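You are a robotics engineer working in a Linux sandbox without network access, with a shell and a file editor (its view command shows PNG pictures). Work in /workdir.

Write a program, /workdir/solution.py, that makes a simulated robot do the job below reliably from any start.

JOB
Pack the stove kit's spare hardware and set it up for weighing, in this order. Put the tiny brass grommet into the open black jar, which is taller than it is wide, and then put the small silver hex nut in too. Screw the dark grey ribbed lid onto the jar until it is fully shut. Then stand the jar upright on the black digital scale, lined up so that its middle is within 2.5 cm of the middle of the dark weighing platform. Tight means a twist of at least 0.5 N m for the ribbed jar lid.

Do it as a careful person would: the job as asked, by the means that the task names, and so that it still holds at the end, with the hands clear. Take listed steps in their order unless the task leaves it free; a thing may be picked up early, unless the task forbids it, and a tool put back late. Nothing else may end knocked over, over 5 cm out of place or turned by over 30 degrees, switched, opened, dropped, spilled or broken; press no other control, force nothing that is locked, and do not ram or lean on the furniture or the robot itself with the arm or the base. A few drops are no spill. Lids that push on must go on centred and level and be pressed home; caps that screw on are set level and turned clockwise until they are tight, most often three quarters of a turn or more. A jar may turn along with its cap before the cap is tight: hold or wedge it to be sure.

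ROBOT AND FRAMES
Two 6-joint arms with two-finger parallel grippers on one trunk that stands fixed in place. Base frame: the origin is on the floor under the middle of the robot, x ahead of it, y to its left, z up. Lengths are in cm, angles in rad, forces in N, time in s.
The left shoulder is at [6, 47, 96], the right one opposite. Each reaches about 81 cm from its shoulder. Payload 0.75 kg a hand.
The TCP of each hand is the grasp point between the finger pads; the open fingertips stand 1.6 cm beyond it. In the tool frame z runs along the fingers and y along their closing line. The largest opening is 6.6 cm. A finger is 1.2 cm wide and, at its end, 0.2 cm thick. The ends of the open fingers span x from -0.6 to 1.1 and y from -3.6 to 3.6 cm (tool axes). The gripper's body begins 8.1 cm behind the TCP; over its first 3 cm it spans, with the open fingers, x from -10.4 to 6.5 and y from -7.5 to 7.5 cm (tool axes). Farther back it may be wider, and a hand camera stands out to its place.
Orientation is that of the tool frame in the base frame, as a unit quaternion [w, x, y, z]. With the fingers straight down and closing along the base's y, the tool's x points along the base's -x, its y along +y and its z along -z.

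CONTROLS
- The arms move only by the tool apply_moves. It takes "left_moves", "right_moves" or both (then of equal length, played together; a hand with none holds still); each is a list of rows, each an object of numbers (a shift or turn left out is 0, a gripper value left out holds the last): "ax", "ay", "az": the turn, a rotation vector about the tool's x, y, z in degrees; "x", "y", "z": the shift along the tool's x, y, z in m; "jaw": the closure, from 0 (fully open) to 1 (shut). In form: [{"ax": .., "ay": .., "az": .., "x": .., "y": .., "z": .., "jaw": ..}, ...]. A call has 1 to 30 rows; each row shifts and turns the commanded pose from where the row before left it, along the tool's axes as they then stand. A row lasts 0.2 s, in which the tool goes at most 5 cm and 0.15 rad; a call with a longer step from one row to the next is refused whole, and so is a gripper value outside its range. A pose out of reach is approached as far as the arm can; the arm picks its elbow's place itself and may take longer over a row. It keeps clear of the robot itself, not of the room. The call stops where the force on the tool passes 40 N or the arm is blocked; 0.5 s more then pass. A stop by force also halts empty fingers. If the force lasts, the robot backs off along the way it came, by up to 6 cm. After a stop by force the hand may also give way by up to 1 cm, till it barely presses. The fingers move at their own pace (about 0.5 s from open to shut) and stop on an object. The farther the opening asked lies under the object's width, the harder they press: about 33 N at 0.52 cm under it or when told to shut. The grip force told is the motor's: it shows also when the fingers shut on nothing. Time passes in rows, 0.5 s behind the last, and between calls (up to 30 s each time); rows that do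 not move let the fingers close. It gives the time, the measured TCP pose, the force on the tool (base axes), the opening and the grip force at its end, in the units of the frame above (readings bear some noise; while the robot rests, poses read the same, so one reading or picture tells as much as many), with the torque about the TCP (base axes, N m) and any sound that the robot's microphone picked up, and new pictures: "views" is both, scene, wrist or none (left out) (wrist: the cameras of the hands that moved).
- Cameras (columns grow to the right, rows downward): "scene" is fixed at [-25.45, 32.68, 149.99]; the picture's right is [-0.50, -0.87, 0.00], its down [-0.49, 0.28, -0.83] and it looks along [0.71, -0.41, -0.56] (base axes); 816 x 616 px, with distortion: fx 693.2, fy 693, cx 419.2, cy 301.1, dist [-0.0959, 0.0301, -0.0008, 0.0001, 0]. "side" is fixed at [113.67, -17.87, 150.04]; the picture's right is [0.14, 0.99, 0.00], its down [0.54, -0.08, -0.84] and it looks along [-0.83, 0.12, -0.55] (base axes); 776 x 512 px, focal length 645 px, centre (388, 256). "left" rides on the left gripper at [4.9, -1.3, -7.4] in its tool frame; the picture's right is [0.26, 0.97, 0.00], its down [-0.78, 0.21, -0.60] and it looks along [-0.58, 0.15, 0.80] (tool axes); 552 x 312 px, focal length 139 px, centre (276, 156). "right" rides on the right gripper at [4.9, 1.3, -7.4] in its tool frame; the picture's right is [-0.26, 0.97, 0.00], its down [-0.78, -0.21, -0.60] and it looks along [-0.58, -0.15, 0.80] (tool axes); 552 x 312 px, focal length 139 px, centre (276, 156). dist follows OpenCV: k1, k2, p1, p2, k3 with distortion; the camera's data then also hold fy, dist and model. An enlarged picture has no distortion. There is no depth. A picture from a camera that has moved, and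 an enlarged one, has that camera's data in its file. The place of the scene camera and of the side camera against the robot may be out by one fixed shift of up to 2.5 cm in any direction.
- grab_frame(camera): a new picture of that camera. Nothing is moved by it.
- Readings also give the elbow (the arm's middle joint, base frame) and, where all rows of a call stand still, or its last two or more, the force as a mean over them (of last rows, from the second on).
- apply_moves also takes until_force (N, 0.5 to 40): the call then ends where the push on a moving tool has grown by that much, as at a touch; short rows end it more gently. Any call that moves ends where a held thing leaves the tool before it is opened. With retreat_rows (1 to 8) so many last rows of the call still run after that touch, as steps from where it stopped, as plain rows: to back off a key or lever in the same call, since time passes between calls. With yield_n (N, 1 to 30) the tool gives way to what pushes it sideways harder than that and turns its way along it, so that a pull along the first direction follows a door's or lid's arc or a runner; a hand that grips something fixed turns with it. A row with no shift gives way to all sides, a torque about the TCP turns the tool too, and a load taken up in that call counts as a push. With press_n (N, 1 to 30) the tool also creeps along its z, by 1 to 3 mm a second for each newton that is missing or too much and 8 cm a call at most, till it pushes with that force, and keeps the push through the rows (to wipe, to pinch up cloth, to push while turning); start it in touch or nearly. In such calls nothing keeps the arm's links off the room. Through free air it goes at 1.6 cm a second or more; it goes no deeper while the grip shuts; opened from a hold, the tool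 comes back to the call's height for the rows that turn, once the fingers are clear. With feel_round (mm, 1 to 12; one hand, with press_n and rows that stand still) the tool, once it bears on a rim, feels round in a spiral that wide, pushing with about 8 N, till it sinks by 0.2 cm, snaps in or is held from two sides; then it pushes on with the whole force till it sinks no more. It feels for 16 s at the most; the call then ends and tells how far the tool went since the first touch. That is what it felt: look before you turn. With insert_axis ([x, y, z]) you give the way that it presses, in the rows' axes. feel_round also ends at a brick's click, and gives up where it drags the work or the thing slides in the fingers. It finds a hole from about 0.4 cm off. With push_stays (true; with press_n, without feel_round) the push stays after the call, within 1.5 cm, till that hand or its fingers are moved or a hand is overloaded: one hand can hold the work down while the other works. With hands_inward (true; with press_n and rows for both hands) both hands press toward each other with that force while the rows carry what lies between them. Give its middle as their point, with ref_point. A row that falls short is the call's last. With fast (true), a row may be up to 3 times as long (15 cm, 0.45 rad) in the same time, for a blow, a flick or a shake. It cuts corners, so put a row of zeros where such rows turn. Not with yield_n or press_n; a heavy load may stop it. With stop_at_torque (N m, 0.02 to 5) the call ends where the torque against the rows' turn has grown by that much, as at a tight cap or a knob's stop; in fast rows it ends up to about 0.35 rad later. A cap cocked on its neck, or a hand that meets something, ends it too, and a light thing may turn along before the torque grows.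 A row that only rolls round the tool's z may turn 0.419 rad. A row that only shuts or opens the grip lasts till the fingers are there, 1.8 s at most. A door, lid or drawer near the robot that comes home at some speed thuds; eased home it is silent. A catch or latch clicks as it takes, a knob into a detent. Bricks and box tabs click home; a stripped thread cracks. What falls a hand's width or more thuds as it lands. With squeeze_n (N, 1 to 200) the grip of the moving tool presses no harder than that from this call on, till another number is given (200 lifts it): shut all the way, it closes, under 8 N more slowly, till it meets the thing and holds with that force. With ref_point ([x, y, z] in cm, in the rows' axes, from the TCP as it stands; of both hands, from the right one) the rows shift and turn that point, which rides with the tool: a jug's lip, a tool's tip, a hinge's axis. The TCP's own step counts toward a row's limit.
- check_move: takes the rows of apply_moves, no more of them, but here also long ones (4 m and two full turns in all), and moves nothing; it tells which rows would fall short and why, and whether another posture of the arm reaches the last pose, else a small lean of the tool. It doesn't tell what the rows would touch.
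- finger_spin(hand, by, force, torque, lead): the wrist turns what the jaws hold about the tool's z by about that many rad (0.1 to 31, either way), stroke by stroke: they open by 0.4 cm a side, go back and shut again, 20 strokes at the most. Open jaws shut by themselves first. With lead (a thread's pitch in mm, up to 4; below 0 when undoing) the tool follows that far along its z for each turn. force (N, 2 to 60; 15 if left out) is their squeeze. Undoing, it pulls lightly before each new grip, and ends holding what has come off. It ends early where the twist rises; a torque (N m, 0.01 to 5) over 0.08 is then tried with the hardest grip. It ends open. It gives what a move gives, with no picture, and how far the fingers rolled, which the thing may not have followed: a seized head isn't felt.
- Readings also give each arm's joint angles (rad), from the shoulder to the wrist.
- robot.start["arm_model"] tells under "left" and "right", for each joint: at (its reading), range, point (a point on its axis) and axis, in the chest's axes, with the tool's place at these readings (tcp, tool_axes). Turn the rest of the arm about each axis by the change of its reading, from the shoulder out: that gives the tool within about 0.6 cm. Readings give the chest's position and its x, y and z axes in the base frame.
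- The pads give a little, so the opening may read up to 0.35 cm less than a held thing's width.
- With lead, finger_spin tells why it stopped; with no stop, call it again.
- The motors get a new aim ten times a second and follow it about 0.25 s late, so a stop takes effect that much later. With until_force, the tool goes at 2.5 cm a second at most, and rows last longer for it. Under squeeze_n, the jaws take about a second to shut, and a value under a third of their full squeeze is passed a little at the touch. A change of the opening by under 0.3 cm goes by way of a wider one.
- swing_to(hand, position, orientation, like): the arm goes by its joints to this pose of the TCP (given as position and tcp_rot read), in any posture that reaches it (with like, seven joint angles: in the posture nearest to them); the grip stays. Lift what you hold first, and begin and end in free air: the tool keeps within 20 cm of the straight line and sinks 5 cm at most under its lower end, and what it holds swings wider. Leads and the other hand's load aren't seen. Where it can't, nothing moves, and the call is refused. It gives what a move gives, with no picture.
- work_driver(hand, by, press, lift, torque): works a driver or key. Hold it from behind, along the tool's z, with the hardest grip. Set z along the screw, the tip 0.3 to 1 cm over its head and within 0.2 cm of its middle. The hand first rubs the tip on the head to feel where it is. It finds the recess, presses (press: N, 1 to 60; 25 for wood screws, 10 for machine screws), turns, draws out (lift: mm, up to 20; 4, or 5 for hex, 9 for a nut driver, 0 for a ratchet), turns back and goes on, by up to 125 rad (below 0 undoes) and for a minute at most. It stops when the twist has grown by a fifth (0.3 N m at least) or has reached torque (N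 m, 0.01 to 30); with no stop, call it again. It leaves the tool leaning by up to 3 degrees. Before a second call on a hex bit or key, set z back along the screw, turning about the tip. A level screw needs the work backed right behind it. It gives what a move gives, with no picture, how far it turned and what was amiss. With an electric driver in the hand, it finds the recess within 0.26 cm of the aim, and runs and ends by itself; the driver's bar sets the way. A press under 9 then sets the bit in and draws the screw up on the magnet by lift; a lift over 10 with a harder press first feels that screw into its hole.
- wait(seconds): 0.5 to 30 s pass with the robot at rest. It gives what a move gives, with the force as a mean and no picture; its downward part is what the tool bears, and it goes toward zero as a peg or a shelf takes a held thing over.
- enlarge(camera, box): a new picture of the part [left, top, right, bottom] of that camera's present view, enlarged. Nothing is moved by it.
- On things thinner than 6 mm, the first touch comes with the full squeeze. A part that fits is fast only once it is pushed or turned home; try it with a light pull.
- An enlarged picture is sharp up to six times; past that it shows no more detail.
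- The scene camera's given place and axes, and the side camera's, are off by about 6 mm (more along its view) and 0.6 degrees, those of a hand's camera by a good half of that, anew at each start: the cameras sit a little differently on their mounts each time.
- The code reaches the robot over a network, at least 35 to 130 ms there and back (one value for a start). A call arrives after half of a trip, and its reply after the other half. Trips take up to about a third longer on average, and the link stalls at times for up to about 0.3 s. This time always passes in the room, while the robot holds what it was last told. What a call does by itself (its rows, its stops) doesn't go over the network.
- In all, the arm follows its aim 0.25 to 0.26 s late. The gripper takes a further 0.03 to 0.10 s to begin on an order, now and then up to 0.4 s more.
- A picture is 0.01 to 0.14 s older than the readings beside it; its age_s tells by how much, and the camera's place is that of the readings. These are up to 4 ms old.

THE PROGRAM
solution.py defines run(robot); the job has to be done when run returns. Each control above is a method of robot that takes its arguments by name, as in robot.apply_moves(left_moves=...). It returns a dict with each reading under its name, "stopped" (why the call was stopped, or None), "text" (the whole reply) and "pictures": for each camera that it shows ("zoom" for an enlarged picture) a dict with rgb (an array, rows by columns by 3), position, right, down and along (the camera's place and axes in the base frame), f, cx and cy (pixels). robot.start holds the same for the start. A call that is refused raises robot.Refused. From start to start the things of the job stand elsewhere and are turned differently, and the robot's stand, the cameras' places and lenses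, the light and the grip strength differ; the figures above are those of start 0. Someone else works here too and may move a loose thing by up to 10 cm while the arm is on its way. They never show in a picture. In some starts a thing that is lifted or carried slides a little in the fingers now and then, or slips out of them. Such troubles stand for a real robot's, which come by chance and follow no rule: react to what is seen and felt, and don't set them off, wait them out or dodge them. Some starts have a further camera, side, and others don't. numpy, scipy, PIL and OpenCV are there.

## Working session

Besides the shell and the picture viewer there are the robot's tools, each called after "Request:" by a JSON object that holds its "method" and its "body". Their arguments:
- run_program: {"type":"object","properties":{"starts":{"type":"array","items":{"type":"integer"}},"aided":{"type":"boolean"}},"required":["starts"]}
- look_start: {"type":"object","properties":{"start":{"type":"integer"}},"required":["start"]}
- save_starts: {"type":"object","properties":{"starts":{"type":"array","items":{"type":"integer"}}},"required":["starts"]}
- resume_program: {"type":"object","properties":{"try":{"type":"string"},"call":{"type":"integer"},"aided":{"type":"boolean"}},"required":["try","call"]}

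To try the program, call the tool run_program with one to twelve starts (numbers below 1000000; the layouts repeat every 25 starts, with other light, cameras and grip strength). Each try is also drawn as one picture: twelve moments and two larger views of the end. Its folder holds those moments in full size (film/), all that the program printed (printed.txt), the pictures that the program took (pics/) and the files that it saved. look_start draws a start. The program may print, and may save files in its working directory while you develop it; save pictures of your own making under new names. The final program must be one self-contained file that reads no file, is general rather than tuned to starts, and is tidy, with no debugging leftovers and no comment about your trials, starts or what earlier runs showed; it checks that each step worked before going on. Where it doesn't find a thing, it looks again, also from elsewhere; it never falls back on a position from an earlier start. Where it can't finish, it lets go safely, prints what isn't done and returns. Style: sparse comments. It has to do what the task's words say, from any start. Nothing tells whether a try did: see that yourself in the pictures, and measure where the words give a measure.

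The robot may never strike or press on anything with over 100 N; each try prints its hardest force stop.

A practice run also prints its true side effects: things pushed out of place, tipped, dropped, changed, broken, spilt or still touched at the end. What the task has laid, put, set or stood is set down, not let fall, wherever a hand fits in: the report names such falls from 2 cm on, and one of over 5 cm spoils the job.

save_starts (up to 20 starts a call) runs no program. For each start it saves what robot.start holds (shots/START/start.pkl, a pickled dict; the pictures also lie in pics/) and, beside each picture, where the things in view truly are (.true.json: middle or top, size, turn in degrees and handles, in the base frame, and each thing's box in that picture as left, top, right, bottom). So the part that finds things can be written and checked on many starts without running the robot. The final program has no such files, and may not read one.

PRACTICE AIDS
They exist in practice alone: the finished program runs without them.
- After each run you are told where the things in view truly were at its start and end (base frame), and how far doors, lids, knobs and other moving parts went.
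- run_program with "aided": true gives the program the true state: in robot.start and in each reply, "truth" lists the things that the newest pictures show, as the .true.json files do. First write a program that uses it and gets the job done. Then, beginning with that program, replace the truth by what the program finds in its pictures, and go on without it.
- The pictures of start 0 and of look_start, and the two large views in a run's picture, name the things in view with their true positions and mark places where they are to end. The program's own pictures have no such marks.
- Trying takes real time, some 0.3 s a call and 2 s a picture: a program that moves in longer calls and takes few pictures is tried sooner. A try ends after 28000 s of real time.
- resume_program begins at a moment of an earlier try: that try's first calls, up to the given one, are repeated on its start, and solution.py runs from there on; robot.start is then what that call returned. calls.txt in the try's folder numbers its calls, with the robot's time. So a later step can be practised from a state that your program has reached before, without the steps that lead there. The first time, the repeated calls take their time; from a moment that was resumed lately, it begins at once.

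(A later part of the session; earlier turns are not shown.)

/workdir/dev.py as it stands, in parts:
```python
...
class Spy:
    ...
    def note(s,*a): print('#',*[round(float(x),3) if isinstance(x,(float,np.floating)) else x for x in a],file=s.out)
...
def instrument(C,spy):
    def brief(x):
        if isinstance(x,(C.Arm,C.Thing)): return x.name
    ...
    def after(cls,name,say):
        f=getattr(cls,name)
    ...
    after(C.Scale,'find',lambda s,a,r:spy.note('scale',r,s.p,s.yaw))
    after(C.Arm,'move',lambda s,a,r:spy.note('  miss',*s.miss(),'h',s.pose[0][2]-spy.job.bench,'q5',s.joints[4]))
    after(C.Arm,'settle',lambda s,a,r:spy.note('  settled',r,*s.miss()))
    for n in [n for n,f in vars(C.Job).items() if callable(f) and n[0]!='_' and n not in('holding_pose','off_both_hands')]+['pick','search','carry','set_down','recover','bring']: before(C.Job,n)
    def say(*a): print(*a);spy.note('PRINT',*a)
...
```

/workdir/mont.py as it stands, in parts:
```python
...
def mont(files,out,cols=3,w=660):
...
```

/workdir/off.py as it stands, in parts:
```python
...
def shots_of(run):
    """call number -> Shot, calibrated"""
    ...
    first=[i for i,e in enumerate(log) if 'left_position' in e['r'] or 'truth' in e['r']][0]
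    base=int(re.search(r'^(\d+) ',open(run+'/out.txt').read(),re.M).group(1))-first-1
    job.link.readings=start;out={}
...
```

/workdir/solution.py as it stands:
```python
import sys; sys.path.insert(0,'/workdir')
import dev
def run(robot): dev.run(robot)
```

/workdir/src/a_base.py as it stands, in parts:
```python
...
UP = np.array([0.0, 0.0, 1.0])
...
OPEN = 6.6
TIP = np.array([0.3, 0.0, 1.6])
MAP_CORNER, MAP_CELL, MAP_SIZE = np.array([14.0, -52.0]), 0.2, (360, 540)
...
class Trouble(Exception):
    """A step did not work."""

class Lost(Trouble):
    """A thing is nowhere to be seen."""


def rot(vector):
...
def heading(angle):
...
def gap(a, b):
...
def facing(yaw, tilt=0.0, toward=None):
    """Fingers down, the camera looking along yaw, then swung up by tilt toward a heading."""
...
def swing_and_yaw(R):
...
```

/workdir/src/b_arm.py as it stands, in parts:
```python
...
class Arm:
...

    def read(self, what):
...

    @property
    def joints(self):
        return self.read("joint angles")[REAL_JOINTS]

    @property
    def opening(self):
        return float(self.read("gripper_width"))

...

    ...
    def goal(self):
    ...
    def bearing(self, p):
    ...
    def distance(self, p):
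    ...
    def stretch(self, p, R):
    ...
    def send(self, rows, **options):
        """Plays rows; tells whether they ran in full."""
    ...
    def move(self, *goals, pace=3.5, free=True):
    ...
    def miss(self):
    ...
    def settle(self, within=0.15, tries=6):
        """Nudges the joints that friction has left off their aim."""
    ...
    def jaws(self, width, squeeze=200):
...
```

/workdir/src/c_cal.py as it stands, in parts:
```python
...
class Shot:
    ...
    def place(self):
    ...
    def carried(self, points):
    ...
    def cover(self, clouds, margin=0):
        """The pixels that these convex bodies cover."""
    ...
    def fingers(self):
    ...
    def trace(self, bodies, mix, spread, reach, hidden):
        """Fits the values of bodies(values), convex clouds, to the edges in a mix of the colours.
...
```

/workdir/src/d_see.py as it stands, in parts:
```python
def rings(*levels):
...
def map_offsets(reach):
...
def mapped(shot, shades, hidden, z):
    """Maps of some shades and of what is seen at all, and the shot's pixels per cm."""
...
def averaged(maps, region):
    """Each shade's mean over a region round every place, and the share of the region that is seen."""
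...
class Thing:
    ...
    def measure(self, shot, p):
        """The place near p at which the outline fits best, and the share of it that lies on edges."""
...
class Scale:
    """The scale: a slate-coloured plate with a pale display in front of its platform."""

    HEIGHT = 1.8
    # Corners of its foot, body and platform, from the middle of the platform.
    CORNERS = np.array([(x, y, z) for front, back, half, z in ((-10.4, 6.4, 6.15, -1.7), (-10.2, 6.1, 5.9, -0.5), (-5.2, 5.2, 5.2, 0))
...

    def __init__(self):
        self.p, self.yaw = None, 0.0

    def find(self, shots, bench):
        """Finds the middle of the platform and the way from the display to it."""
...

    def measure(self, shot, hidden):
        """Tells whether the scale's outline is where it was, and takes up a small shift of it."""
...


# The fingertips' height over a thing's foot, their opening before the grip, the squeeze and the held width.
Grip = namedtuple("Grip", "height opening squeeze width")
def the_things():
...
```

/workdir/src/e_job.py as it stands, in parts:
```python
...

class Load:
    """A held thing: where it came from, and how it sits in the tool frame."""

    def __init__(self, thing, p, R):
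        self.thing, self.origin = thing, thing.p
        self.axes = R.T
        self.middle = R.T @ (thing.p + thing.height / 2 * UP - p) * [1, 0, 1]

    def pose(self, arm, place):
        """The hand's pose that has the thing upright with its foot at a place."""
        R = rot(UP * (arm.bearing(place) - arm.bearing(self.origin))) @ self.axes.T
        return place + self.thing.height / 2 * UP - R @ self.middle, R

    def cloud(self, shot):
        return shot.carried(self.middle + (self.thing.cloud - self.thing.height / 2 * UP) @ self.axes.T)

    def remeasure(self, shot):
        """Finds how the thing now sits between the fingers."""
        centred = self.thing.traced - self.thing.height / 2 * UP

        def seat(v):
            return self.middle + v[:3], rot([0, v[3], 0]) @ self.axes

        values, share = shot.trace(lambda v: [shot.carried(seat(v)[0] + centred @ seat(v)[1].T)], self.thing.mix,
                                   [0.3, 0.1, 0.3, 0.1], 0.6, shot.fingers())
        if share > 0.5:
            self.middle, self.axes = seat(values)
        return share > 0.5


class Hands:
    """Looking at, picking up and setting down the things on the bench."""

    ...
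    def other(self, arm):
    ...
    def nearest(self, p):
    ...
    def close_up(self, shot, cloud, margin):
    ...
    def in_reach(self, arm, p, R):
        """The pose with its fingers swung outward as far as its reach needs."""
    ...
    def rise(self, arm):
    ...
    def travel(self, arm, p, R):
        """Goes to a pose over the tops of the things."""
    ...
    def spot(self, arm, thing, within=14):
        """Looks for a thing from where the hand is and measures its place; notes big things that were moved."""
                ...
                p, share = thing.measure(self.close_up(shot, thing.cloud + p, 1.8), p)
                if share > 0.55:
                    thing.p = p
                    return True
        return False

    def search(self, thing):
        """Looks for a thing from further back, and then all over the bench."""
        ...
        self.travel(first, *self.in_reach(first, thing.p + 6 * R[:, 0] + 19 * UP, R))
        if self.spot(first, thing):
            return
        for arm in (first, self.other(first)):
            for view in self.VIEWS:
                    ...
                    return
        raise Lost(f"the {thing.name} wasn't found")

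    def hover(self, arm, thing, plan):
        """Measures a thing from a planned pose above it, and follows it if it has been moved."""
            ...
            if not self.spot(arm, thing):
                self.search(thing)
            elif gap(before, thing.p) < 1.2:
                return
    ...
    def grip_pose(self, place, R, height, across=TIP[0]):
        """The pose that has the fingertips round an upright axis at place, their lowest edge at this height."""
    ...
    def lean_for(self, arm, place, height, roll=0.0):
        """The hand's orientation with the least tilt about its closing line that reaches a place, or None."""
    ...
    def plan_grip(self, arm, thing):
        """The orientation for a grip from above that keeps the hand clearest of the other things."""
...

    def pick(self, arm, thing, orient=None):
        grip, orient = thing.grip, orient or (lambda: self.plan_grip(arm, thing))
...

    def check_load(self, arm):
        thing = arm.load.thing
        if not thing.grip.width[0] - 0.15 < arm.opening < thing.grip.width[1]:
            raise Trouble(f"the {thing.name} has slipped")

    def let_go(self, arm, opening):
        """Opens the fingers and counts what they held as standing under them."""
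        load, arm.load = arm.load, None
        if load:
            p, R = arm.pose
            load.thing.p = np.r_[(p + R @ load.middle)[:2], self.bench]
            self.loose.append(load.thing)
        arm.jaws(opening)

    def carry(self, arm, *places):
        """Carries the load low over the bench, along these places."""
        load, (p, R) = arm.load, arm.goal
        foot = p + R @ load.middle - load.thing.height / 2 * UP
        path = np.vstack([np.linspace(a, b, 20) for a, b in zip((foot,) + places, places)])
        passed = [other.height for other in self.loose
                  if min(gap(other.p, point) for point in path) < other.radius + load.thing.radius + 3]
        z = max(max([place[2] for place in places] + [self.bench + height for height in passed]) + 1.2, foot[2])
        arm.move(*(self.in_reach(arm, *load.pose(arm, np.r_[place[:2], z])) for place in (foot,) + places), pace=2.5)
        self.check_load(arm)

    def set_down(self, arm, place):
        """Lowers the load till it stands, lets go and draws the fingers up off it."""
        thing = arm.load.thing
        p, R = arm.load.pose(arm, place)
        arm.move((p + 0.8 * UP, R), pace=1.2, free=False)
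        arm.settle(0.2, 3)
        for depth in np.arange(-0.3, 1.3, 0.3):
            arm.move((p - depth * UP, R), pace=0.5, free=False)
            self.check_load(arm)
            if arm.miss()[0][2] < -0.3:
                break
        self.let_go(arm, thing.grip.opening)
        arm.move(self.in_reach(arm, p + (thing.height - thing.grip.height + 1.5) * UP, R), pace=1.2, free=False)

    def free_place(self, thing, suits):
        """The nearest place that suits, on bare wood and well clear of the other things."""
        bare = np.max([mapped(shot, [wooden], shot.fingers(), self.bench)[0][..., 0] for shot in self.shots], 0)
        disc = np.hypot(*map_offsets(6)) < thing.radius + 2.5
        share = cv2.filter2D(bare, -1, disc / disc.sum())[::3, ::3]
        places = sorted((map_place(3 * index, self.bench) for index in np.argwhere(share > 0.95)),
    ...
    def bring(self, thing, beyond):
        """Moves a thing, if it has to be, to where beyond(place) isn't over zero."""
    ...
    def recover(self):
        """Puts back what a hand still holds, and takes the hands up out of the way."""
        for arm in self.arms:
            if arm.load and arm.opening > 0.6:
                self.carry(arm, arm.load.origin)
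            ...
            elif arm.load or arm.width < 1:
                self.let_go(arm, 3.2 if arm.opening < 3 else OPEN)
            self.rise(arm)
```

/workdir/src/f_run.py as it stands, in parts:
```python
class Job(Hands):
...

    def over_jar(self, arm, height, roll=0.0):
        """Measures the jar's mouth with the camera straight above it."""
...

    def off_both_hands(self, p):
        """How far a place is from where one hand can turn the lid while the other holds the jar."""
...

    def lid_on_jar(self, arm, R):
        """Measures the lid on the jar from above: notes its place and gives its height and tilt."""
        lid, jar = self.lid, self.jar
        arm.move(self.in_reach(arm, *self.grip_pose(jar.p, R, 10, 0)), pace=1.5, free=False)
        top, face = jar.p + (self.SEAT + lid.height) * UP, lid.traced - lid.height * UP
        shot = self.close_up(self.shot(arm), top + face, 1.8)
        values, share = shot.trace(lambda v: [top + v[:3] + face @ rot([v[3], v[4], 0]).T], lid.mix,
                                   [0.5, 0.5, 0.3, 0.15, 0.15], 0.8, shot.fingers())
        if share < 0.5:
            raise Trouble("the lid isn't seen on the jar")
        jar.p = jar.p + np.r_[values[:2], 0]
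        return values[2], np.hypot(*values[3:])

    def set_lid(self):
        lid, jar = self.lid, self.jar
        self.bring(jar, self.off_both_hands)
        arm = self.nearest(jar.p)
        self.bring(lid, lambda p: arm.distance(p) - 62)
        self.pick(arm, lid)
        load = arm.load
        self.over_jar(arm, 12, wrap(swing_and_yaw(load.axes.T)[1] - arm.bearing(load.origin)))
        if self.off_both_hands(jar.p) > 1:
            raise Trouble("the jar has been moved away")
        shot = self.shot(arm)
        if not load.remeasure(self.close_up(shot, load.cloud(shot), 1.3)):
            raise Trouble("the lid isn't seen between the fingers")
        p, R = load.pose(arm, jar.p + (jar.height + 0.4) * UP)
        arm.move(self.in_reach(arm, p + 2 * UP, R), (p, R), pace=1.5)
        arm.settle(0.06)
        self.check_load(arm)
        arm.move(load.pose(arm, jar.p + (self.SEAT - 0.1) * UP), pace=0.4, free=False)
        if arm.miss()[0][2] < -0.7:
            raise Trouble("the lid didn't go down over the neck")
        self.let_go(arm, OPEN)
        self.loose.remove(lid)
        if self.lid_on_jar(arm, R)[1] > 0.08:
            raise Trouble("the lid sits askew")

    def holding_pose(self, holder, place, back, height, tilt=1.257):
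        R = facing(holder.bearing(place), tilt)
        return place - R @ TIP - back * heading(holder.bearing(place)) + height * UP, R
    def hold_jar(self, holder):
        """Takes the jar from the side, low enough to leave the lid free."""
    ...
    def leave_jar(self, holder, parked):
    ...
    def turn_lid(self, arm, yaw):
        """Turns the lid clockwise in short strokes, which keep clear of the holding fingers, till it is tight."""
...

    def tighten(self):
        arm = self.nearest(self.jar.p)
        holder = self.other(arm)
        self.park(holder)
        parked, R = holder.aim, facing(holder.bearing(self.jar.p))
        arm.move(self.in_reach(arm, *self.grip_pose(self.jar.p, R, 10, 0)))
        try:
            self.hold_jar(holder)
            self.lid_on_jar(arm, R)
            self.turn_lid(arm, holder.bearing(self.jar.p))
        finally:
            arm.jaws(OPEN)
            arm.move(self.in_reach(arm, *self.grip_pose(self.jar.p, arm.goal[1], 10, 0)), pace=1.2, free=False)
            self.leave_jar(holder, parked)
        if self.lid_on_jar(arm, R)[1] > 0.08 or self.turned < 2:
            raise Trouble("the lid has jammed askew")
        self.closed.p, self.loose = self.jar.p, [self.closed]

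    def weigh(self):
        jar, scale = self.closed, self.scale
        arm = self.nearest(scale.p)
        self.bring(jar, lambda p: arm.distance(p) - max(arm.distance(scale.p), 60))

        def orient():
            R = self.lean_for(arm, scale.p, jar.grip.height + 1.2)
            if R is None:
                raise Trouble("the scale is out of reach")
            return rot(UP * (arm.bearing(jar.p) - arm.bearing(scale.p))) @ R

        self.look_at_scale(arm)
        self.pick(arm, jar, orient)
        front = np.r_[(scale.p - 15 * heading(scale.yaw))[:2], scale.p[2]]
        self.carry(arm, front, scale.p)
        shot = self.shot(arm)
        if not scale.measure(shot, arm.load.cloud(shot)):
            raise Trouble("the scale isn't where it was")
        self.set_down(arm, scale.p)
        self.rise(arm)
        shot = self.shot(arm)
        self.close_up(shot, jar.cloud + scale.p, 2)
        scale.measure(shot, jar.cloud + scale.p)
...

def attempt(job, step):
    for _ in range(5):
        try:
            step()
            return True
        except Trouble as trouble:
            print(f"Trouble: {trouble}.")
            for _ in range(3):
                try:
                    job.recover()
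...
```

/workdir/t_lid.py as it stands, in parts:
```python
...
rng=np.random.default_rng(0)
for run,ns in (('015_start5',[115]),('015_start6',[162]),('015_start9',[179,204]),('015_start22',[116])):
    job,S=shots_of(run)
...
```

```bash
cd /workdir && python3 seg.py 015_start9 28 100 ' lid' ' jar' ; python3 seg.py 015_start6 72 95 ' lid' ' jar'
```

```text
28r w6.62 miss [ 0.1 -0.1 0.05] 0.007 h 23.953 q5 1.581
29 truth (mmet [32.5 13.2 86.4] 161.0 0) (nut [40.1 -10.2 86.4] 139.0 0) 
30r w6.62 miss [ 0.17 -0.23 0.01] 0.004 h 18.985 q5 0.981
31 truth (mmet [32.5 13.2 86.4] 161.0 0) (nut [40.1 -10.2 86.4] 139.0 0) 
32r w6.62 miss [-0.18 0.22 0.09] 0.006 h 17.91 q5 1.592
33 truth (mmet [32.5 13.2 86.4] 161.0 0) (nut [40.1 -10.2 86.4] 139.0 0) 
35r w6.62 miss [-0.1 -0.26 -0.31] 0.01 h 16.307 q5 1.559
36 truth (mmet [32.5 13.2 86.4] 161.0 0) (nut [40.1 -10.2 86.4] 139.0 0) 
37r w6.62 miss [ 0.05 -0.07 0.11] 0.004 h 21.891 q5 1.653
38 truth (mmet [32.5 13.2 86.4] 161.0 0) (nut [40.1 -10.2 86.4] 139.0 0) 
39r w6.62 miss [-0.03 -0.03 0.11] 0.007 h 13.894 q5 1.525
40 truth (mmet [32.5 13.2 86.4] 161.0 0) (nut [40.1 -10.2 86.4] 139.0 0) 
42r w6.62 miss [-0.11 -0.25 -0.07] 0.009 h 16.066 q5 1.496
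43 truth (mmet [32.5 13.2 86.4] 161.0 0) (nut [40.1 -10.2 86.4] 139.0 0) 
# trace 44 [-0.273  0.065  0.527] 0.986
# trace 44 [ 0.001 -0.    -0.001] 1.0
# cand grommet [33.  13.4] 0.42 [ 49.4 -47.6] 0.10
# cand nut [ 40.2 -10. ] 0.77 [ 49.8 -28.8] 0.29
# cand lid [ 43.  -16.6] 0.97 [63.6 52.8] 0.69
# cand jar [33.4 -2.8] 0.87 [67.8 25.8] 0.29
# scale True [62.2  -6.   88.17] -0.002
# CHECKPOINT 1 call 44 time 63.3
# >> put_in grommet
# >> pick right grommet
45r w6.62
46r w6.62 miss [-0.24 0.07 -0.05] 0.006 h 11.353 q5 1.037
47 truth (mmet [32.5 13.2 86.4] 161.0 0) (nut [40.1 -10.2 86.4] 139.0 0) 
# cand lid [64.8 -0.2] 0.22 [57.6 31.4] 0.09
# cand jar [24.  18.4] 0.25 [67.6  2.4] 0.12
# cand grommet [32.8 12.8] 0.76 [22.6 36.8] 0.09
# trace 48 [0.089 0.27 ] 0.983
49r w3.23
50r w3.23 miss [-0.01 0.04 -0.21] 0.005 h 3.412 q5 1.063
51r w3.23
52r w3.23 settled True [ 0.05 0.01 -0.1 ] 0.004
53r w3.23 miss [ 0. -0.03 -0.44] 0.006 h 2.195 q5 1.019
54r w0.03
# PRINT Trouble: the grommet wasn't gripped well.
# >> recover
55r w3.22
56r w3.22 miss [ 0.12 -0.09 0.14] 0.003 h 12.863 q5 1.038
# >> put_in grommet
# >> pick right grommet
57r w6.6
58r w6.6 miss [ 0.05 -0.08 -0.26] 0.005 h 11.57 q5 1.052
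59 truth (mmet [32.6 13.7 86.4] 160.0 0) (nut [40.1 -10.2 86.4] 139.0 0) 
# cand lid [64.8 -0.6] 0.27 [60.6 -0.4] 0.11
# cand jar [23.6 18.6] 0.24 [67.8  2.2] 0.11
# cand grommet [32.8 13.4] 0.80 [22.4 37.2] 0.01
# trace 60 [0.196 0.299] 0.999
61r w3.19
62r w3.19 miss [ 0.08 -0.12 -0.11] 0.004 h 3.316 q5 0.997
63r w3.19
64r w3.19 settled True [-0.03 -0.04 -0.12] 0.002
65r w3.19 miss [-0.02 -0.01 -0.34] 0.002 h 2.099 q5 0.965
66r w0.01
# PRINT Trouble: the grommet wasn't gripped well.
# >> recover
67r w3.21
68r w3.21 miss [ 0.05 -0.1 0.28] 0.003 h 12.723 q5 1.037
# >> put_in grommet
# >> pick right grommet
69r w6.6
70r w6.6 miss [ 0. 0.03 -0.12] 0.008 h 11.425 q5 0.977
71 truth (mmet [32.9 14.1 86.4] 156.0 0) (nut [40.1 -10.2 86.4] 139.0 0) 
# cand lid [56.8 31.6] 0.09 [65.   0.4] 0.08
# cand jar [23.6 18.2] 0.23 [67.6  2.6] 0.10
# cand grommet [33.2 13.8] 0.78 [22.6 37.2] 0.05
# trace 72 [0.081 0.268] 0.995
73r w3.21
74r w3.21 miss [-0.06 0.11 0.05] 0.004 h 3.158 q5 0.976
75r w3.21
76r w3.21
77r w3.21 settled True [0.08 0.02 0.16] 0.004
78r w3.21 miss [-0.06 0.03 -0.17] 0.005 h 1.93 q5 0.942
79r w0.0
# PRINT Trouble: the grommet wasn't gripped well.
# >> recover
80r w3.22
81r w3.22 miss [ 0.08 -0.03 -0.36] 0.004 h 13.357 q5 1.033
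# >> put_in grommet
# >> pick right grommet
82r w6.61
83r w6.61 miss [ 0.04 0.01 -0.13] 0.003 h 11.442 q5 0.965
84 truth (mmet [33.7 16.1 86.4] 150.0 0) (nut [40.1 -10.2 86.4] 139.0 0) 
# cand lid [56.8 32. ] 0.09 [20.2 23.8] 0.07
# cand jar [23.4 18. ] 0.21 [23.  22.2] 0.14
# cand grommet [33.8 15.8] 0.73 [22.4 37.4] 0.11
# trace 85 [0.258 0.354] 0.998
# PRINT Trouble: the grommet isn't where it was.
# >> recover
86r w6.61 miss [0.14 0.1 0.33] 0.008 h 12.668 q5 1.023
# >> put_in grommet
# >> pick left grommet
87l w6.61
88r w6.61 miss [ 0.22 -0.11 0.19] 0.017 h 23.811 q5 1.721
89l w6.61 miss [ 0.22 0.31 -0.3 ] 0.006 h 11.4 q5 1.367
90 truth (mmet [33.7 16.1 86.4] 150.0 0) (nut [40.1 -10.2 86.4] 139.0 0) 
# cand lid [ 61.4 -16.4] 0.21 [ 58.  -25.6] 0.19
# cand jar [23.4 11.2] 0.29 [56.4  3.8] 0.20
# cand grommet [33.8 16.2] 0.70 [22.2  4.2] 0.04
# trace 91 [ 0.188 -0.079] 1.0
92l w3.2
93l w3.2 miss [ 0.04 0.15 -0.18] 0.001 h 3.184 q5 1.122
94l w3.2 settled True [0.08 0.08 0. ] 0.001
95l w3.2 miss [ 0.06 -0.02 0.09] 0.001 h 1.461 q5 1.07
96l w1.19
97l w1.19 miss [ 0.06 -0.14 0.21] 0.005 h 2.544 q5 1.105
# >> carry left [31.4  12.2  86.37]
98l w1.19 miss [ 0.09 -0.04 0.03] 0.005 h 2.718 q5 1.129
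# >> set_down left [31.4  12.2  86.37]
99l w1.19 miss [ 0.06 -0.15 -0.01] 0.006 h 2.313 q5 1.119 settled True [ 0.06 -0.15 -0.01] 0.006
100l w1.19 miss [-0.01 -0.15 0.06] 0.006 h 1.747 q5 1.105
72l w0.18
73l w0.18 miss [-0.02 0.02 0.44] 0.007 h 10.844 q5 1.623
# >> over_jar left 14
74l w0.18 miss [-0.01 -0.19 -0.06] 0.004 h 13.063 q5 1.627
75l w0.18 miss [ 0.05 -0.18 0.54] 0.013 h 15.058 q5 1.415
76 truth (mmet [48.9 13.8 86.8] -107.0 0) (nut [36.8 7.3 86.4] 165.0 0) 
# cand lid [48.  3.] 0.87 [ 56.2 -18.2] 0.26
# cand jar [49.4 13.6] 0.70 [55.2 11.8] 0.10
# trace 77 [-0.245  0.025] 1.0
78 truth (mmet [48.9 13.8 86.8] -107.0 0) (nut [36.8 7.3 86.4] 165.0 0) 
# cand lid [48.  3.] 0.87 [ 56.2 -18. ] 0.25
# cand jar [49.4 13.6] 0.68 [55.2 11.8] 0.09
# cand grommet [ 54.4 -26.8] 0.07 [ 53.6 -35. ] 0.00
# CHECKPOINT 2 call 78 time 141.3
# >> put_in nut
# >> pick left nut
79l w6.58
80l w6.58 miss [-0.31 -0.2 0.11] 0.005 h 10.986 q5 1.545
81 truth (mmet [48.9 13.8 86.8] -107.0 0) (nut [36.8 7.3 86.4] 165.0 0) 
# cand lid [47.8  3. ] 0.87 [26.  3.] 0.33
# cand jar [45.6 13.8] 0.37 [42.6  6.6] 0.09
# cand nut [37.   7.4] 0.62 [ 54.2 -10. ] 0.28
# trace 82 [ 0.033 -0.046] 1.0
83l w3.19
84l w3.19 miss [-0.1 0.15 -0.3 ] 0.008 h 3.397 q5 1.323
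85l w3.19 settled True [-0.03 0.02 -0.15] 0.005
86l w3.19 miss [ 0.13 0.08 -0.12] 0.001 h 1.673 q5 1.283
87l w0.0
# PRINT Trouble: the nut wasn't gripped well.
# >> recover
88l w3.2
89l w3.2 miss [ 0.3 -0.09 0.35] 0.009 h 12.646 q5 1.611
# >> put_in nut
# >> pick left nut
90l w6.6
91l w6.6 miss [ 0.38 -0.09 0.37] 0.009 h 10.727 q5 1.546
92 truth (mmet [48.9 13.8 86.8] -107.0 0) (nut [42.0 6.9 86.4] 154.0 0) 
# cand lid [48.  3.] 0.87 [26.   3.2] 0.36
# cand jar [45.2 14. ] 0.34 [42.4  6.4] 0.11
# cand nut [42.2  7. ] 0.54 [ 55.6 -19.8] 0.32
# trace 93 [ 0.066 -0.133] 0.995
# PRINT Trouble: the nut isn't where it was.
# >> recover
94l w6.6 miss [0.26 0. 0.14] 0.006 h 12.856 q5 1.613
# >> put_in nut
# >> pick left nut
95l w6.6
```

```bash
cd /workdir && python3 pic.py 015_start22 202 206 218 225 226 228
```

```text
(no output)
```

View /workdir/v/a.png

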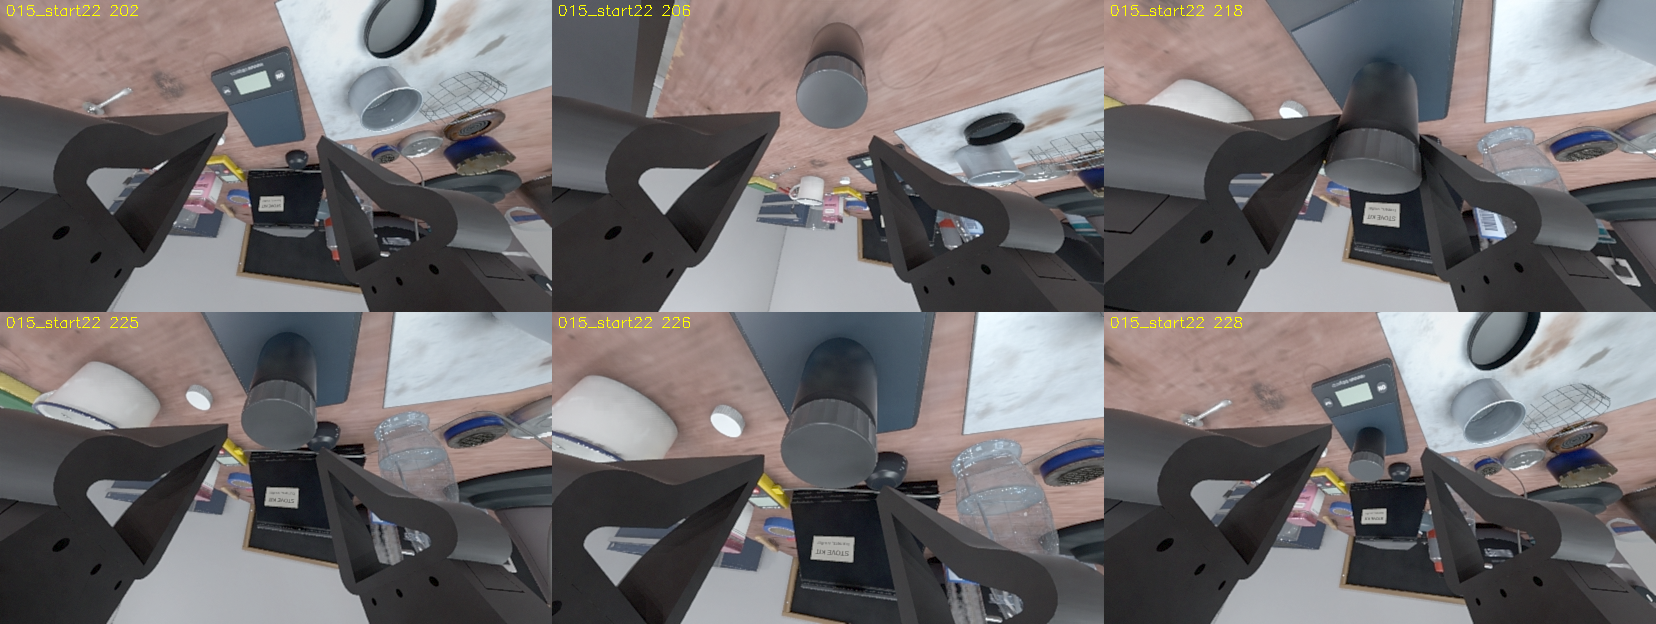

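```bash
cd /workdir && cat > t_in.py <<'E'
from off import *
from mont import mont
ims=[]
for run in ('015_start5','015_start6','015_start9','015_start22'):
    job,S=shots_of(run)
    L=open('runs/'+run+'/out.txt').read().split('\n')
    ns=[];on=False
    for l in L:
        if l.startswith('# >> over_jar'): on=l.split()[4] in('11','14')
        if on and l.startswith('# trace'): ns.append(int(l.split()[2]));on=False
    for n in ns[-4:]:
        s=S[n];h,w=s.rgb.shape[:2]
        im=s.rgb[:,w//2-h//2:w//2+h//2].astype(np.float32)
        im=np.clip(cv2.GaussianBlur(im,(0,0),1.2)*4,0,255).astype(np.uint8)[...,::-1].copy();cv2.putText(im,f'{run[4:]} {n}',(5,15),0,.5,(0,0,255),1);ims.append(im)
mont(ims,'v/a.png',4,312)
E
python3 t_in.py
```

```text
(no output)
```

View /workdir/v/a.png

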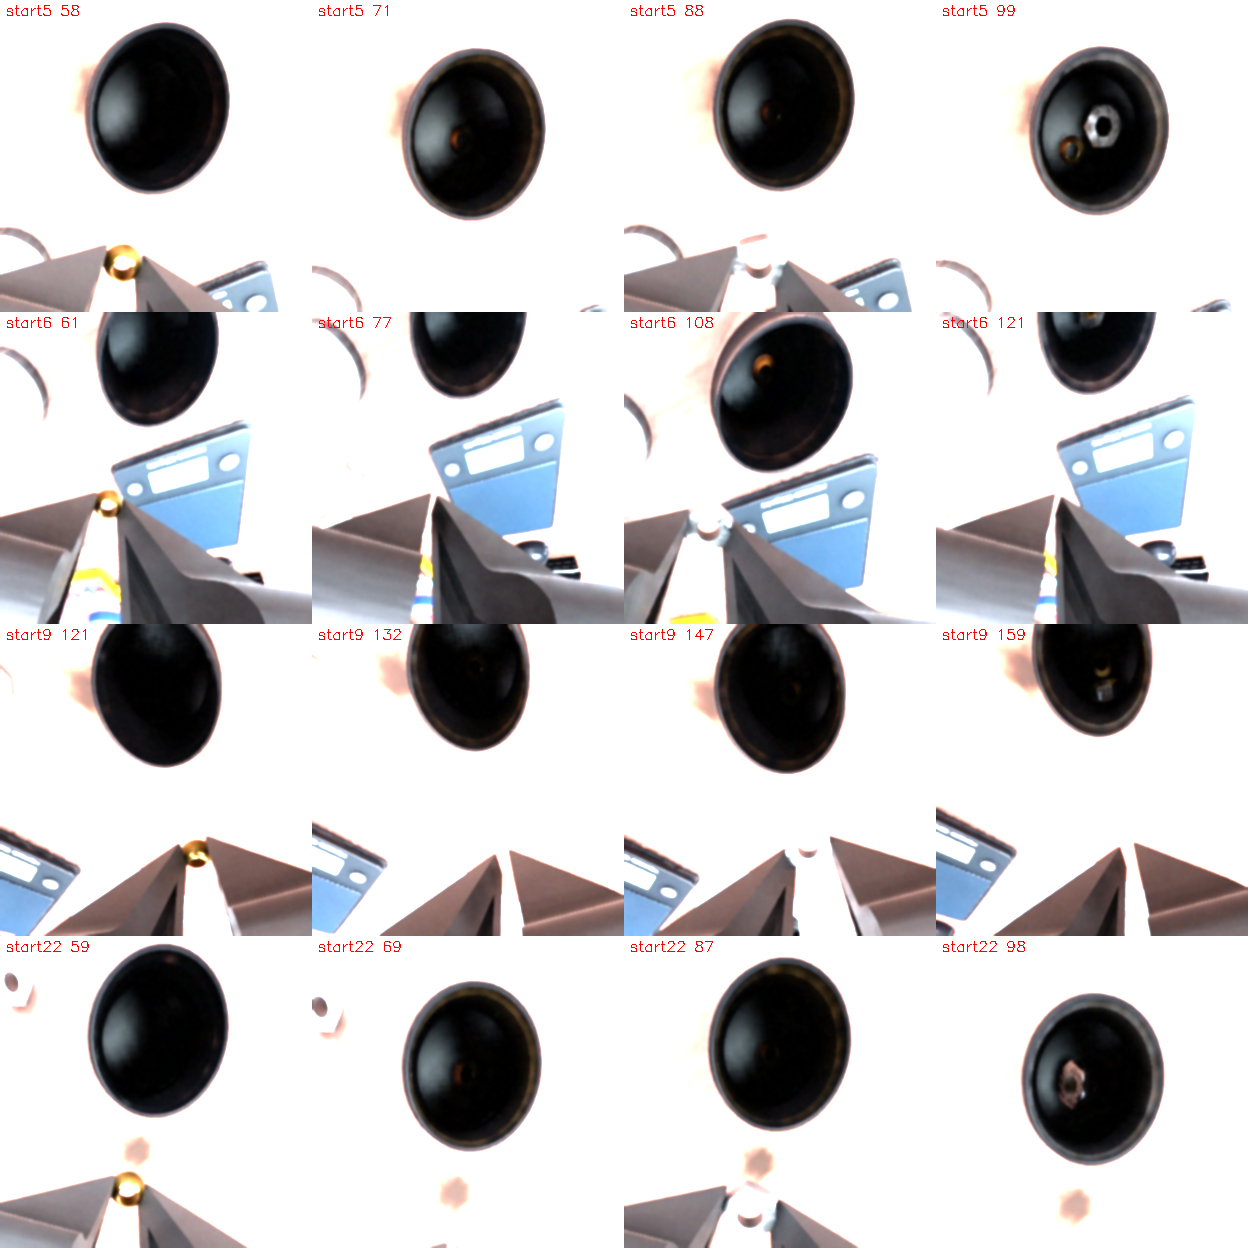

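```bash
cd /workdir && rm -rf src_old && cp -r src src_old && python3 - <<'E'
import re
def sub(f,a,b,c=1):
    s=open(f).read();assert s.count(a)>=1,(f,a);open(f,'w').write(s.replace(a,b) if c==0 else s.replace(a,b,c))
def between(f,a,b,new):
    s=open(f).read();i=s.index(a);j=s.index(b,i);open(f,'w').write(s[:i]+new+s[j:])
e='src/e_job.py';f='src/f_run.py';d='src/d_see.py'
between(e,'class Load:','class Hands:','''class Load:
    """A held thing: where it came from, and how it sits in the tool frame."""

    def __init__(self, arm, thing):
        p, R = arm.pose
        self.arm, self.thing, self.origin = arm, thing, thing.p
        self.middle = R.T @ (thing.p + thing.height / 2 * UP - p) * [1, 0, 1]
        self.axes = R.T @ rot(UP * arm.bearing(thing.p))

    def pose(self, place):
        """The hand's pose that has the thing upright with its foot at a place."""
        R = rot(UP * self.arm.bearing(place)) @ self.axes.T
        return place + self.thing.height / 2 * UP - R @ self.middle, R

    def foot(self, p, R):
        return p + R @ self.middle - self.thing.height / 2 * UP

    def cloud(self, shot, v=(0, 0, 0, 0)):
        body = (self.thing.cloud - self.thing.height / 2 * UP) @ (rot([0, v[3], 0]) @ self.axes).T
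        return shot.carried(self.middle + v[:3] + body)

    def remeasure(self, shot):
        """Finds how the thing now sits between the fingers."""
        v, share = shot.trace(lambda v: [self.cloud(shot, v)], (1, 0, -0.4), [0.3, 0.1, 0.3, 0.15], 0.8, shot.fingers())
        if share > 0.5:
            self.middle, self.axes = self.middle + v[:3], rot([0, v[3], 0]) @ self.axes
        return share > 0.5


''')
sub(e,'if share > 0.55:','if share > 0.65:')
sub(e,'''    def search(self, thing):''','''    def confirm(self, arm, thing):
        """Makes sure at the last moment that a thing hasn't been moved."""
        p, share = thing.measure(self.close_up(self.shot(arm), thing.cloud + thing.p, 1.6), thing.p)
        if share < 0.4 or gap(p, thing.p) > 0.6:
            raise Trouble(f"the {thing.name} isn't under the hand")

    def search(self, thing):''')
between(e,'    def pick(self','    def check_load','''    def poise(self, arm, thing, R):
        """Brings the fingertips just over a thing; gives the pose for gripping it."""
        grip = thing.grip
        across = np.clip(TIP[0] - 0.9 * R[2, 0], -0.1, 0.8) if thing.radius < 2 else 0.1
        p, R = self.grip_pose(thing.p, R, grip.height, across)
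        arm.jaws(grip.opening)
        above = self.in_reach(arm, p + (thing.height - grip.height + 0.7) * UP, R)
        arm.move(self.in_reach(arm, np.r_[p[:2], arm.goal[0][2]], R), above, pace=2)
        arm.settle(0.12)
        return p, R

    def take(self, arm, thing, p, R):
        arm.move((p, R), pace=0.8, free=False)
        if arm.miss()[0][2] < -0.55:
            raise Trouble(f"the fingers didn't get down beside the {thing.name}")
        if thing.radius > 2:
            arm.settle(0.15, 3)
        if not thing.grip.width[0] < arm.jaws(0, thing.grip.squeeze) < thing.grip.width[1]:
            raise Trouble(f"the {thing.name} wasn't gripped well")
        arm.load = Load(arm, thing)
        self.loose.remove(thing)
        arm.move((p + 1.2 * UP, R), pace=1, free=False)
        self.check_load(arm)

    def pick(self, arm, thing, orient=None):
        orient = orient or (lambda: self.plan_grip(arm, thing))
        arm.jaws(OPEN)
        self.hover(arm, thing, lambda: self.grip_pose(thing.p, orient(), max(9.5, thing.height + 3)))
        pose = self.poise(arm, thing, orient())
        self.confirm(arm, thing)
        self.take(arm, thing, *pose)

''')
between(e,'    def let_go(self','    def free_place','''    def let_go(self, arm, opening):
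        """Opens the fingers and counts what they held as standing under them."""
        load, arm.load = arm.load, None
        if load:
            load.thing.p = np.r_[load.foot(*arm.pose)[:2], self.bench]
            self.loose.append(load.thing)
        arm.jaws(opening)

    def carry(self, arm, *places):
        """Carries the load low over the bench, along these places."""
        load = arm.load
        foot = load.foot(*arm.goal)
        path = np.vstack([np.linspace(a, b, 20) for a, b in zip((foot,) + places, places)])
        passed = [other.height for other in self.loose
                  if min(gap(other.p, point) for point in path) < other.radius + load.thing.radius + 3]
        z = max(max([place[2] for place in places] + [self.bench + height for height in passed]) + 1.2, foot[2])
        arm.move(*(self.in_reach(arm, *load.pose(np.r_[place[:2], z])) for place in (foot,) + places), pace=2.5)
        self.check_load(arm)

    def lower(self, arm, place):
        """Lowers the load at a place till it bears on something; gives its height over the place there."""
        for height in np.arange(0.3, -1.3, -0.3):
            arm.move(arm.load.pose(place + height * UP), pace=0.5, free=False)
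            self.check_load(arm)
            if height < 0.1 and arm.miss()[0][2] < -0.3:
                return height - arm.miss()[0][2]
        raise Trouble(f"the {arm.load.thing.name} doesn't come to rest")

    def set_down(self, arm, place):
        """Stands the load at a place, lets go and draws the fingers up off it."""
        thing = arm.load.thing
        p, R = arm.load.pose(place)
        arm.move((p + 0.8 * UP, R), pace=1.2, free=False)
        arm.settle(0.2, 3)
        self.lower(arm, place)
        self.let_go(arm, thing.grip.opening)
        arm.move(self.in_reach(arm, p + (thing.height - thing.grip.height + 1.5) * UP, R), pace=1.2, free=False)

''')
between(f,'    def over_jar(self','    def off_both_hands','''    def over_jar(self, arm, distance, roll=0.0):
        """Measures the jar with the camera looking into its mouth, the fingertips beside it."""
        def plan():
            for tilt in np.arange(0, 0.6, 0.03):
                R = facing(arm.bearing(self.jar.p) + roll, tilt, arm.bearing(self.jar.p))
                p = self.jar.p + self.jar.height * UP - R @ [4.6, 0, distance]
                if arm.stretch(p, R) <= self.REACH:
                    break
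            return p, R

        self.hover(arm, self.jar, plan)

    def into_jar(self, arm):
        """Takes a held part down into the jar's mouth, as far as the fingers fit, and lets it go there."""
        jar, part = self.jar, arm.load.thing
        self.over_jar(arm, 5)
        self.check_load(arm)
        p, R = self.grip_pose(jar.p, self.lean_for(arm, jar.p, jar.height + 0.8), jar.height + 0.8)
        arm.move(self.in_reach(arm, p + 1.5 * UP, R), (p, R), pace=2)
        arm.settle(0.1)
        self.confirm(arm, jar)
        self.check_load(arm)
        arm.move((p + (3.7 - 0.9 * arm.opening) * R[:, 2], R), pace=0.7, free=False)
        if arm.miss()[0][2] < -0.8:
            raise Trouble("the fingers didn't get into the jar")
        self.confirm(arm, jar)
        self.let_go(arm, arm.opening + 0.45)
        arm.send([{}] * 3)
        if arm.jaws(0.3, 5) > 0.9:
            arm.jaws(arm.opening + 0.7)
            if arm.jaws(0.3, 5) > 0.9:
                raise Trouble(f"the {part.name} is still between the fingers")
        arm.move(self.in_reach(arm, p - 1.5 * R[:, 2], R), pace=1, free=False)

    def put_in(self, part):
        jar = self.jar
        self.bring(jar, lambda p: self.nearest(p).distance(p) - 57)
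        arm = min(self.arms, key=lambda arm: max(3 * (arm.distance(jar.p) - 57), min(arm.distance(part.p) - 63, 0)))
        self.bring(part, lambda p: arm.distance(p) - 63)
        self.pick(arm, part)
        try:
            self.into_jar(arm)
            self.over_jar(arm, 8)
            missed = self.spot(arm, part)
        except Slipped as trouble:
            print(f"Trouble: {trouble}.")
            self.recover()
            missed = self.search(part)
        if missed:
            raise Trouble(f"the {part.name} lies on the bench")
        self.loose.remove(part)

''')
between(f,'    def lid_on_jar(self','    def holding_pose','''    def lid_on_jar(self, arm, R):
        """Measures the lid on the jar from above and notes its place; gives its height, if it sits level."""
        lid, jar = self.lid, self.jar
        arm.move(self.in_reach(arm, *self.grip_pose(jar.p, R, 10, 0)), pace=1.5, free=False)
        top, face = jar.p + (self.SEAT + lid.height) * UP, lid.traced - lid.height * UP
        shot = self.close_up(self.shot(arm), top + face, 1.8)
        values, share = shot.trace(lambda v: [top + v[:3] + face @ rot([v[3], v[4], 0]).T], lid.mix,
                                   [0.5, 0.5, 0.3, 0.15, 0.15], 0.8, shot.fingers())
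        if share < 0.6 or np.hypot(*values[3:]) > 0.08:
            return None
        jar.p = self.closed.p = jar.p + np.r_[values[:2], 0]
        return values[2]

    def lower_lid(self, arm):
        """Brings the held lid level over the jar and down onto its thread; tells whether it got there."""
        jar, load = self.jar, arm.load
        self.over_jar(arm, 6, swing_and_yaw(load.axes.T)[1])
        self.check_load(arm)
        if self.off_both_hands(jar.p) > 1:
            raise Trouble("the jar has been moved away")
        shot = self.shot(arm)
        if not load.remeasure(self.close_up(shot, load.cloud(shot), 1.3)):
            raise Trouble("the lid isn't seen between the fingers")
        p, R = load.pose(jar.p + (jar.height + 0.4) * UP)
        arm.move(self.in_reach(arm, p + 2 * UP, R), (p, R), pace=1.5)
        arm.settle(0.06)
        return self.lower(arm, jar.p + self.SEAT * UP) < 0.7

    def set_lid(self):
        lid, jar = self.lid, self.jar
        self.bring(jar, self.off_both_hands)
        arm = self.nearest(jar.p)
        self.bring(lid, lambda p: arm.distance(p) - 62)
        self.pick(arm, lid)
        origin = lid.p
        for _ in range(4):
            if self.lower_lid(arm):
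                self.let_go(arm, OPEN)
                if self.lid_on_jar(arm, arm.goal[1]) is not None:
                    self.loose = [self.closed]
                    return
                print("Trouble: the lid doesn't sit level.")
                lid.p = jar.p + self.SEAT * UP
                try:
                    self.take(arm, lid, *self.poise(arm, lid, facing(arm.bearing(jar.p))))
                    arm.load.origin = origin
                finally:
                    lid.p = jar.p
        raise Trouble("the lid doesn't go onto the jar")

''')
between(f,'    def tighten(self','def attempt(','''    def tighten(self):
        jar = self.closed
        arm = self.nearest(jar.p)
        self.hover(arm, jar, lambda: self.grip_pose(jar.p, facing(arm.bearing(jar.p)), 11, 0))
        self.bring(jar, self.off_both_hands)
        arm, self.jar.p = self.nearest(jar.p), jar.p
        holder = self.other(arm)
        R = facing(holder.bearing(jar.p))
        self.travel(arm, *self.in_reach(arm, *self.grip_pose(jar.p, R, 10, 0)))
        parked = holder.aim
        try:
            self.hold_jar(holder)
            if self.lid_on_jar(arm, R) is None:
                raise Trouble("the lid isn't level on the held jar")
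            self.turn_lid(arm, holder.bearing(jar.p))
        finally:
            arm.jaws(OPEN)
            arm.move(self.in_reach(arm, *self.grip_pose(jar.p, arm.goal[1], 10, 0)), pace=1.2, free=False)
            self.leave_jar(holder, parked)
        if self.lid_on_jar(arm, R) is None or self.turned < 2:
            raise Trouble("the lid has jammed askew")

    def look_at_scale(self, arm):
        scale = self.scale
        for back, height in ((11, 15), (17, 21)):
            R = facing(arm.bearing(scale.p), 0.3)
            self.travel(arm, *self.in_reach(arm, scale.p - back * heading(arm.bearing(scale.p)) + height * UP, R))
            if scale.find([self.shot(arm)], self.bench):
                return
        shots = []
        for arm in self.arms:
            for view in self.VIEWS[1:4]:
                self.view(arm, *view)
                shots.append(self.shot(arm))
        if not scale.find(shots, self.bench):
            raise Lost("the scale wasn't found")

    def jar_on_scale(self, arm):
        """Measures the jar's foot against the platform that it stands on."""
        jar = self.closed
        self.rise(arm)
        shot = self.shot(arm)
        p, body = np.r_[jar.p[:2], self.scale.p[2]], rings((2.8, 0.2), (2.8, 6))
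        shift, share = shot.trace(lambda v: [body + p + np.r_[v, 0]], (0, 0.5, 1), [1, 1], 0.8,
                                  shot.fingers() | shot.cover([self.lid.cloud + p + self.SEAT * UP], 4))
        if share < 0.4:
            raise Trouble("the jar isn't seen standing on the scale")
        jar.p = p + np.r_[shift, 0]

    def weigh(self):
        jar, scale = self.closed, self.scale
        self.look_at_scale(self.nearest(scale.p))
        arm = self.nearest(scale.p)
        self.bring(jar, lambda p: arm.distance(p) - max(arm.distance(scale.p), 60))

        def orient():
            R = self.lean_for(arm, scale.p, jar.grip.height + 1.2)
            if R is None:
                raise Trouble("the scale is out of reach")
            return rot(UP * (arm.bearing(jar.p) - arm.bearing(scale.p))) @ R

        self.pick(arm, jar, orient)
        origin = jar.p
        self.carry(arm, scale.p - 15 * heading(scale.yaw), scale.p)
        for _ in range(3):
            shot = self.shot(arm)
            if not scale.is_clear(shot, arm.load.cloud(shot)):
                raise Trouble("the platform isn't under the jar")
            self.set_down(arm, scale.p)
            self.jar_on_scale(arm)
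            self.look_at_scale(arm)
            if gap(jar.p, scale.p) < 1.5:
                return
            print("Trouble: the jar stands off the platform's middle.")
            self.travel(arm, *self.in_reach(arm, *self.grip_pose(jar.p, orient(), jar.height + 2)))
            self.take(arm, jar, *self.poise(arm, jar, orient()))
            arm.load.origin = origin
            self.carry(arm, scale.p)
        raise Trouble("the jar doesn't stay in the platform's middle")


''')
sub(f,'for _ in range(5):\n        try:\n            step()','for _ in range(8):\n        try:\n            step()')
sub('src/a_base.py','''class Lost(Trouble):''','''class Slipped(Trouble):
    """A thing has left the fingers."""


class Lost(Trouble):''')
sub(e,'raise Trouble(f"the {thing.name} has slipped")','raise Slipped(f"the {thing.name} has slipped")')
sub(e,'''        if self.spot(first, thing):
            return
''','''        if self.spot(first, thing):
            return True
''')
sub(e,'''                    return
        raise Lost(f"the {thing.name} wasn't found")
''','''                    return True
        return False
''')
sub(e,'''                self.search(thing)
            elif''','''                if not self.search(thing):
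                    raise Lost(f"the {thing.name} wasn't found")
            elif''')
between(d,'    def measure(self, shot, hidden)','# The fingertips','''    def is_clear(self, shot, load):
        """Tells whether all that is seen of the platform, past a held load, is platform."""
        maps, _ = mapped(shot, (wooden, pale), shot.fingers() | shot.cover([load], 3), self.p[2])
        wood, lit, seen = averaged(maps, np.hypot(*map_offsets(1)) < 0.9)
        offsets = (np.indices(MAP_SIZE).transpose(1, 2, 0) * MAP_CELL + MAP_CORNER - self.p[:2]) @ rot(UP * self.yaw)[:2, :2]
        platform = (abs(offsets).max(2) < 4.2) & (seen > 0.6)
        return platform.sum() > 100 and (wood + lit)[platform].max() < 0.6


''')
between(d,'    # Corners of its foot','    def __init__(self):\n        self.p, self.yaw','\n')
E
sed -n '/^class Scale/,/def find/p' src/d_see.py; python3 -c "
import off
from off import *
job,S=shots_of('015_start22')
sc=Scale();sc.p=np.array([61.8,14.35,87.88]);sc.yaw=0.03
cl=the_things()[4].cloud
for dx,dy in ((0,0),(1,0),(-1,0),(2,0),(-2,0),(3,0),(-3,0),(0,2),(0,-2),(0,3),(0,-3)):
    sc.p=np.array([61.8+dx,14.35+dy,87.88]);print(dx,dy,sc.is_clear(S[218],cl+[61.8,14.6,89.3]))
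s=S[225];p=np.array([61.9,14.3,87.88]);body=rings((2.8,.2),(2.8,6))
for mix in ((0,.5,1),(0,0,1),(0,1,2),(-1,0,2)): print(mix,s.trace(lambda v:[body+p+np.r_[v,0]],mix,[1,1],.8,s.fingers()|s.cover([the_things()[2].cloud+p+6.4*UP],4)))
"
```

```text
class Scale:
    """The scale: a slate-coloured plate with a pale display in front of its platform."""

    HEIGHT = 1.8

    def __init__(self):
        self.p, self.yaw = None, 0.0

    def find(self, shots, bench):
0 0 True
1 0 True
-1 0 True
2 0 False
-2 0 True
3 0 False
-3 0 True
0 2 False
0 -2 False
0 3 False
0 -3 False
(0, 0.5, 1) (array([ 0.08, -0.04]), 0.607877790927887)
(0, 0, 1) (array([ 0.08, -0.04]), 0.5391383767127991)
(0, 1, 2) (array([ 0.08, -0.03]), 0.6582989692687988)
(-1, 0, 2) (array([ 0.08, -0.03]), 0.6404148936271667)
```

```bash
cd /workdir && cat > ed.py <<'E'
def sub(f,a,b):
    s=open(f).read();assert s.count(a)==1,(f,a,s.count(a));open(f,'w').write(s.replace(a,b))
def between(f,a,b,new):
    s=open(f).read();i=s.index(a);j=s.index(b,i);open(f,'w').write(s[:i]+new+s[j:])
A,B,C,D,E,F=['src/%s.py'%n for n in 'a_base b_arm c_cal d_see e_job f_run'.split()]
E
python3 - <<'E'
from ed import *
sub(A,'''class Slipped(Trouble):
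    """A thing has left the fingers."""


''','')
between(E,'    def check_load','    def let_go','''    def check_load(self, arm):
        if not arm.holding:
            raise Trouble(f"the {arm.load.thing.name} has slipped")

''')
sub(B,'''    @property
    def pose(self):''','''    @property
    def holding(self):
        return self.load is not None and self.opening > self.load.thing.grip.width[0] / 2

    @property
    def pose(self):''')
sub(E,'if arm.load and arm.opening > 0.6:','if arm.holding:')
sub(E,'self.let_go(arm, 3.2 if arm.opening < 3 else OPEN)','self.let_go(arm, arm.opening + 0.6 if arm.opening < 3 else OPEN)')
sub(F,'''        except Slipped as trouble:
''','''        except Trouble as trouble:
            if arm.holding or gap(arm.pose[0], jar.p) > 6:
                raise
''')
sub(F,'''            arm.jaws(arm.opening + 0.7)
            if arm.jaws(0.3, 5) > 0.9:
                raise Trouble''','''            raise Trouble''')
sub(F,'(0, 0.5, 1)','(0, 1, 2)')
s=open('dev.py').read()
s=s.replace("['pick','search','carry','set_down','recover','bring']","['pick','search','carry','set_down','recover','bring','confirm','take','lower']")
s=s.replace("    after(C.Arm,'move'","    after(C.Scale,'is_clear',lambda s,a,r:spy.note('clear',r))\n    after(C.Hands,'lower',lambda s,a,r:spy.note('lowered',r))\n    after(C.Arm,'move'")
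open('dev.py','w').write(s)
E
python3 -c "import dev;dev.load()"
```

```text
(no output)
```

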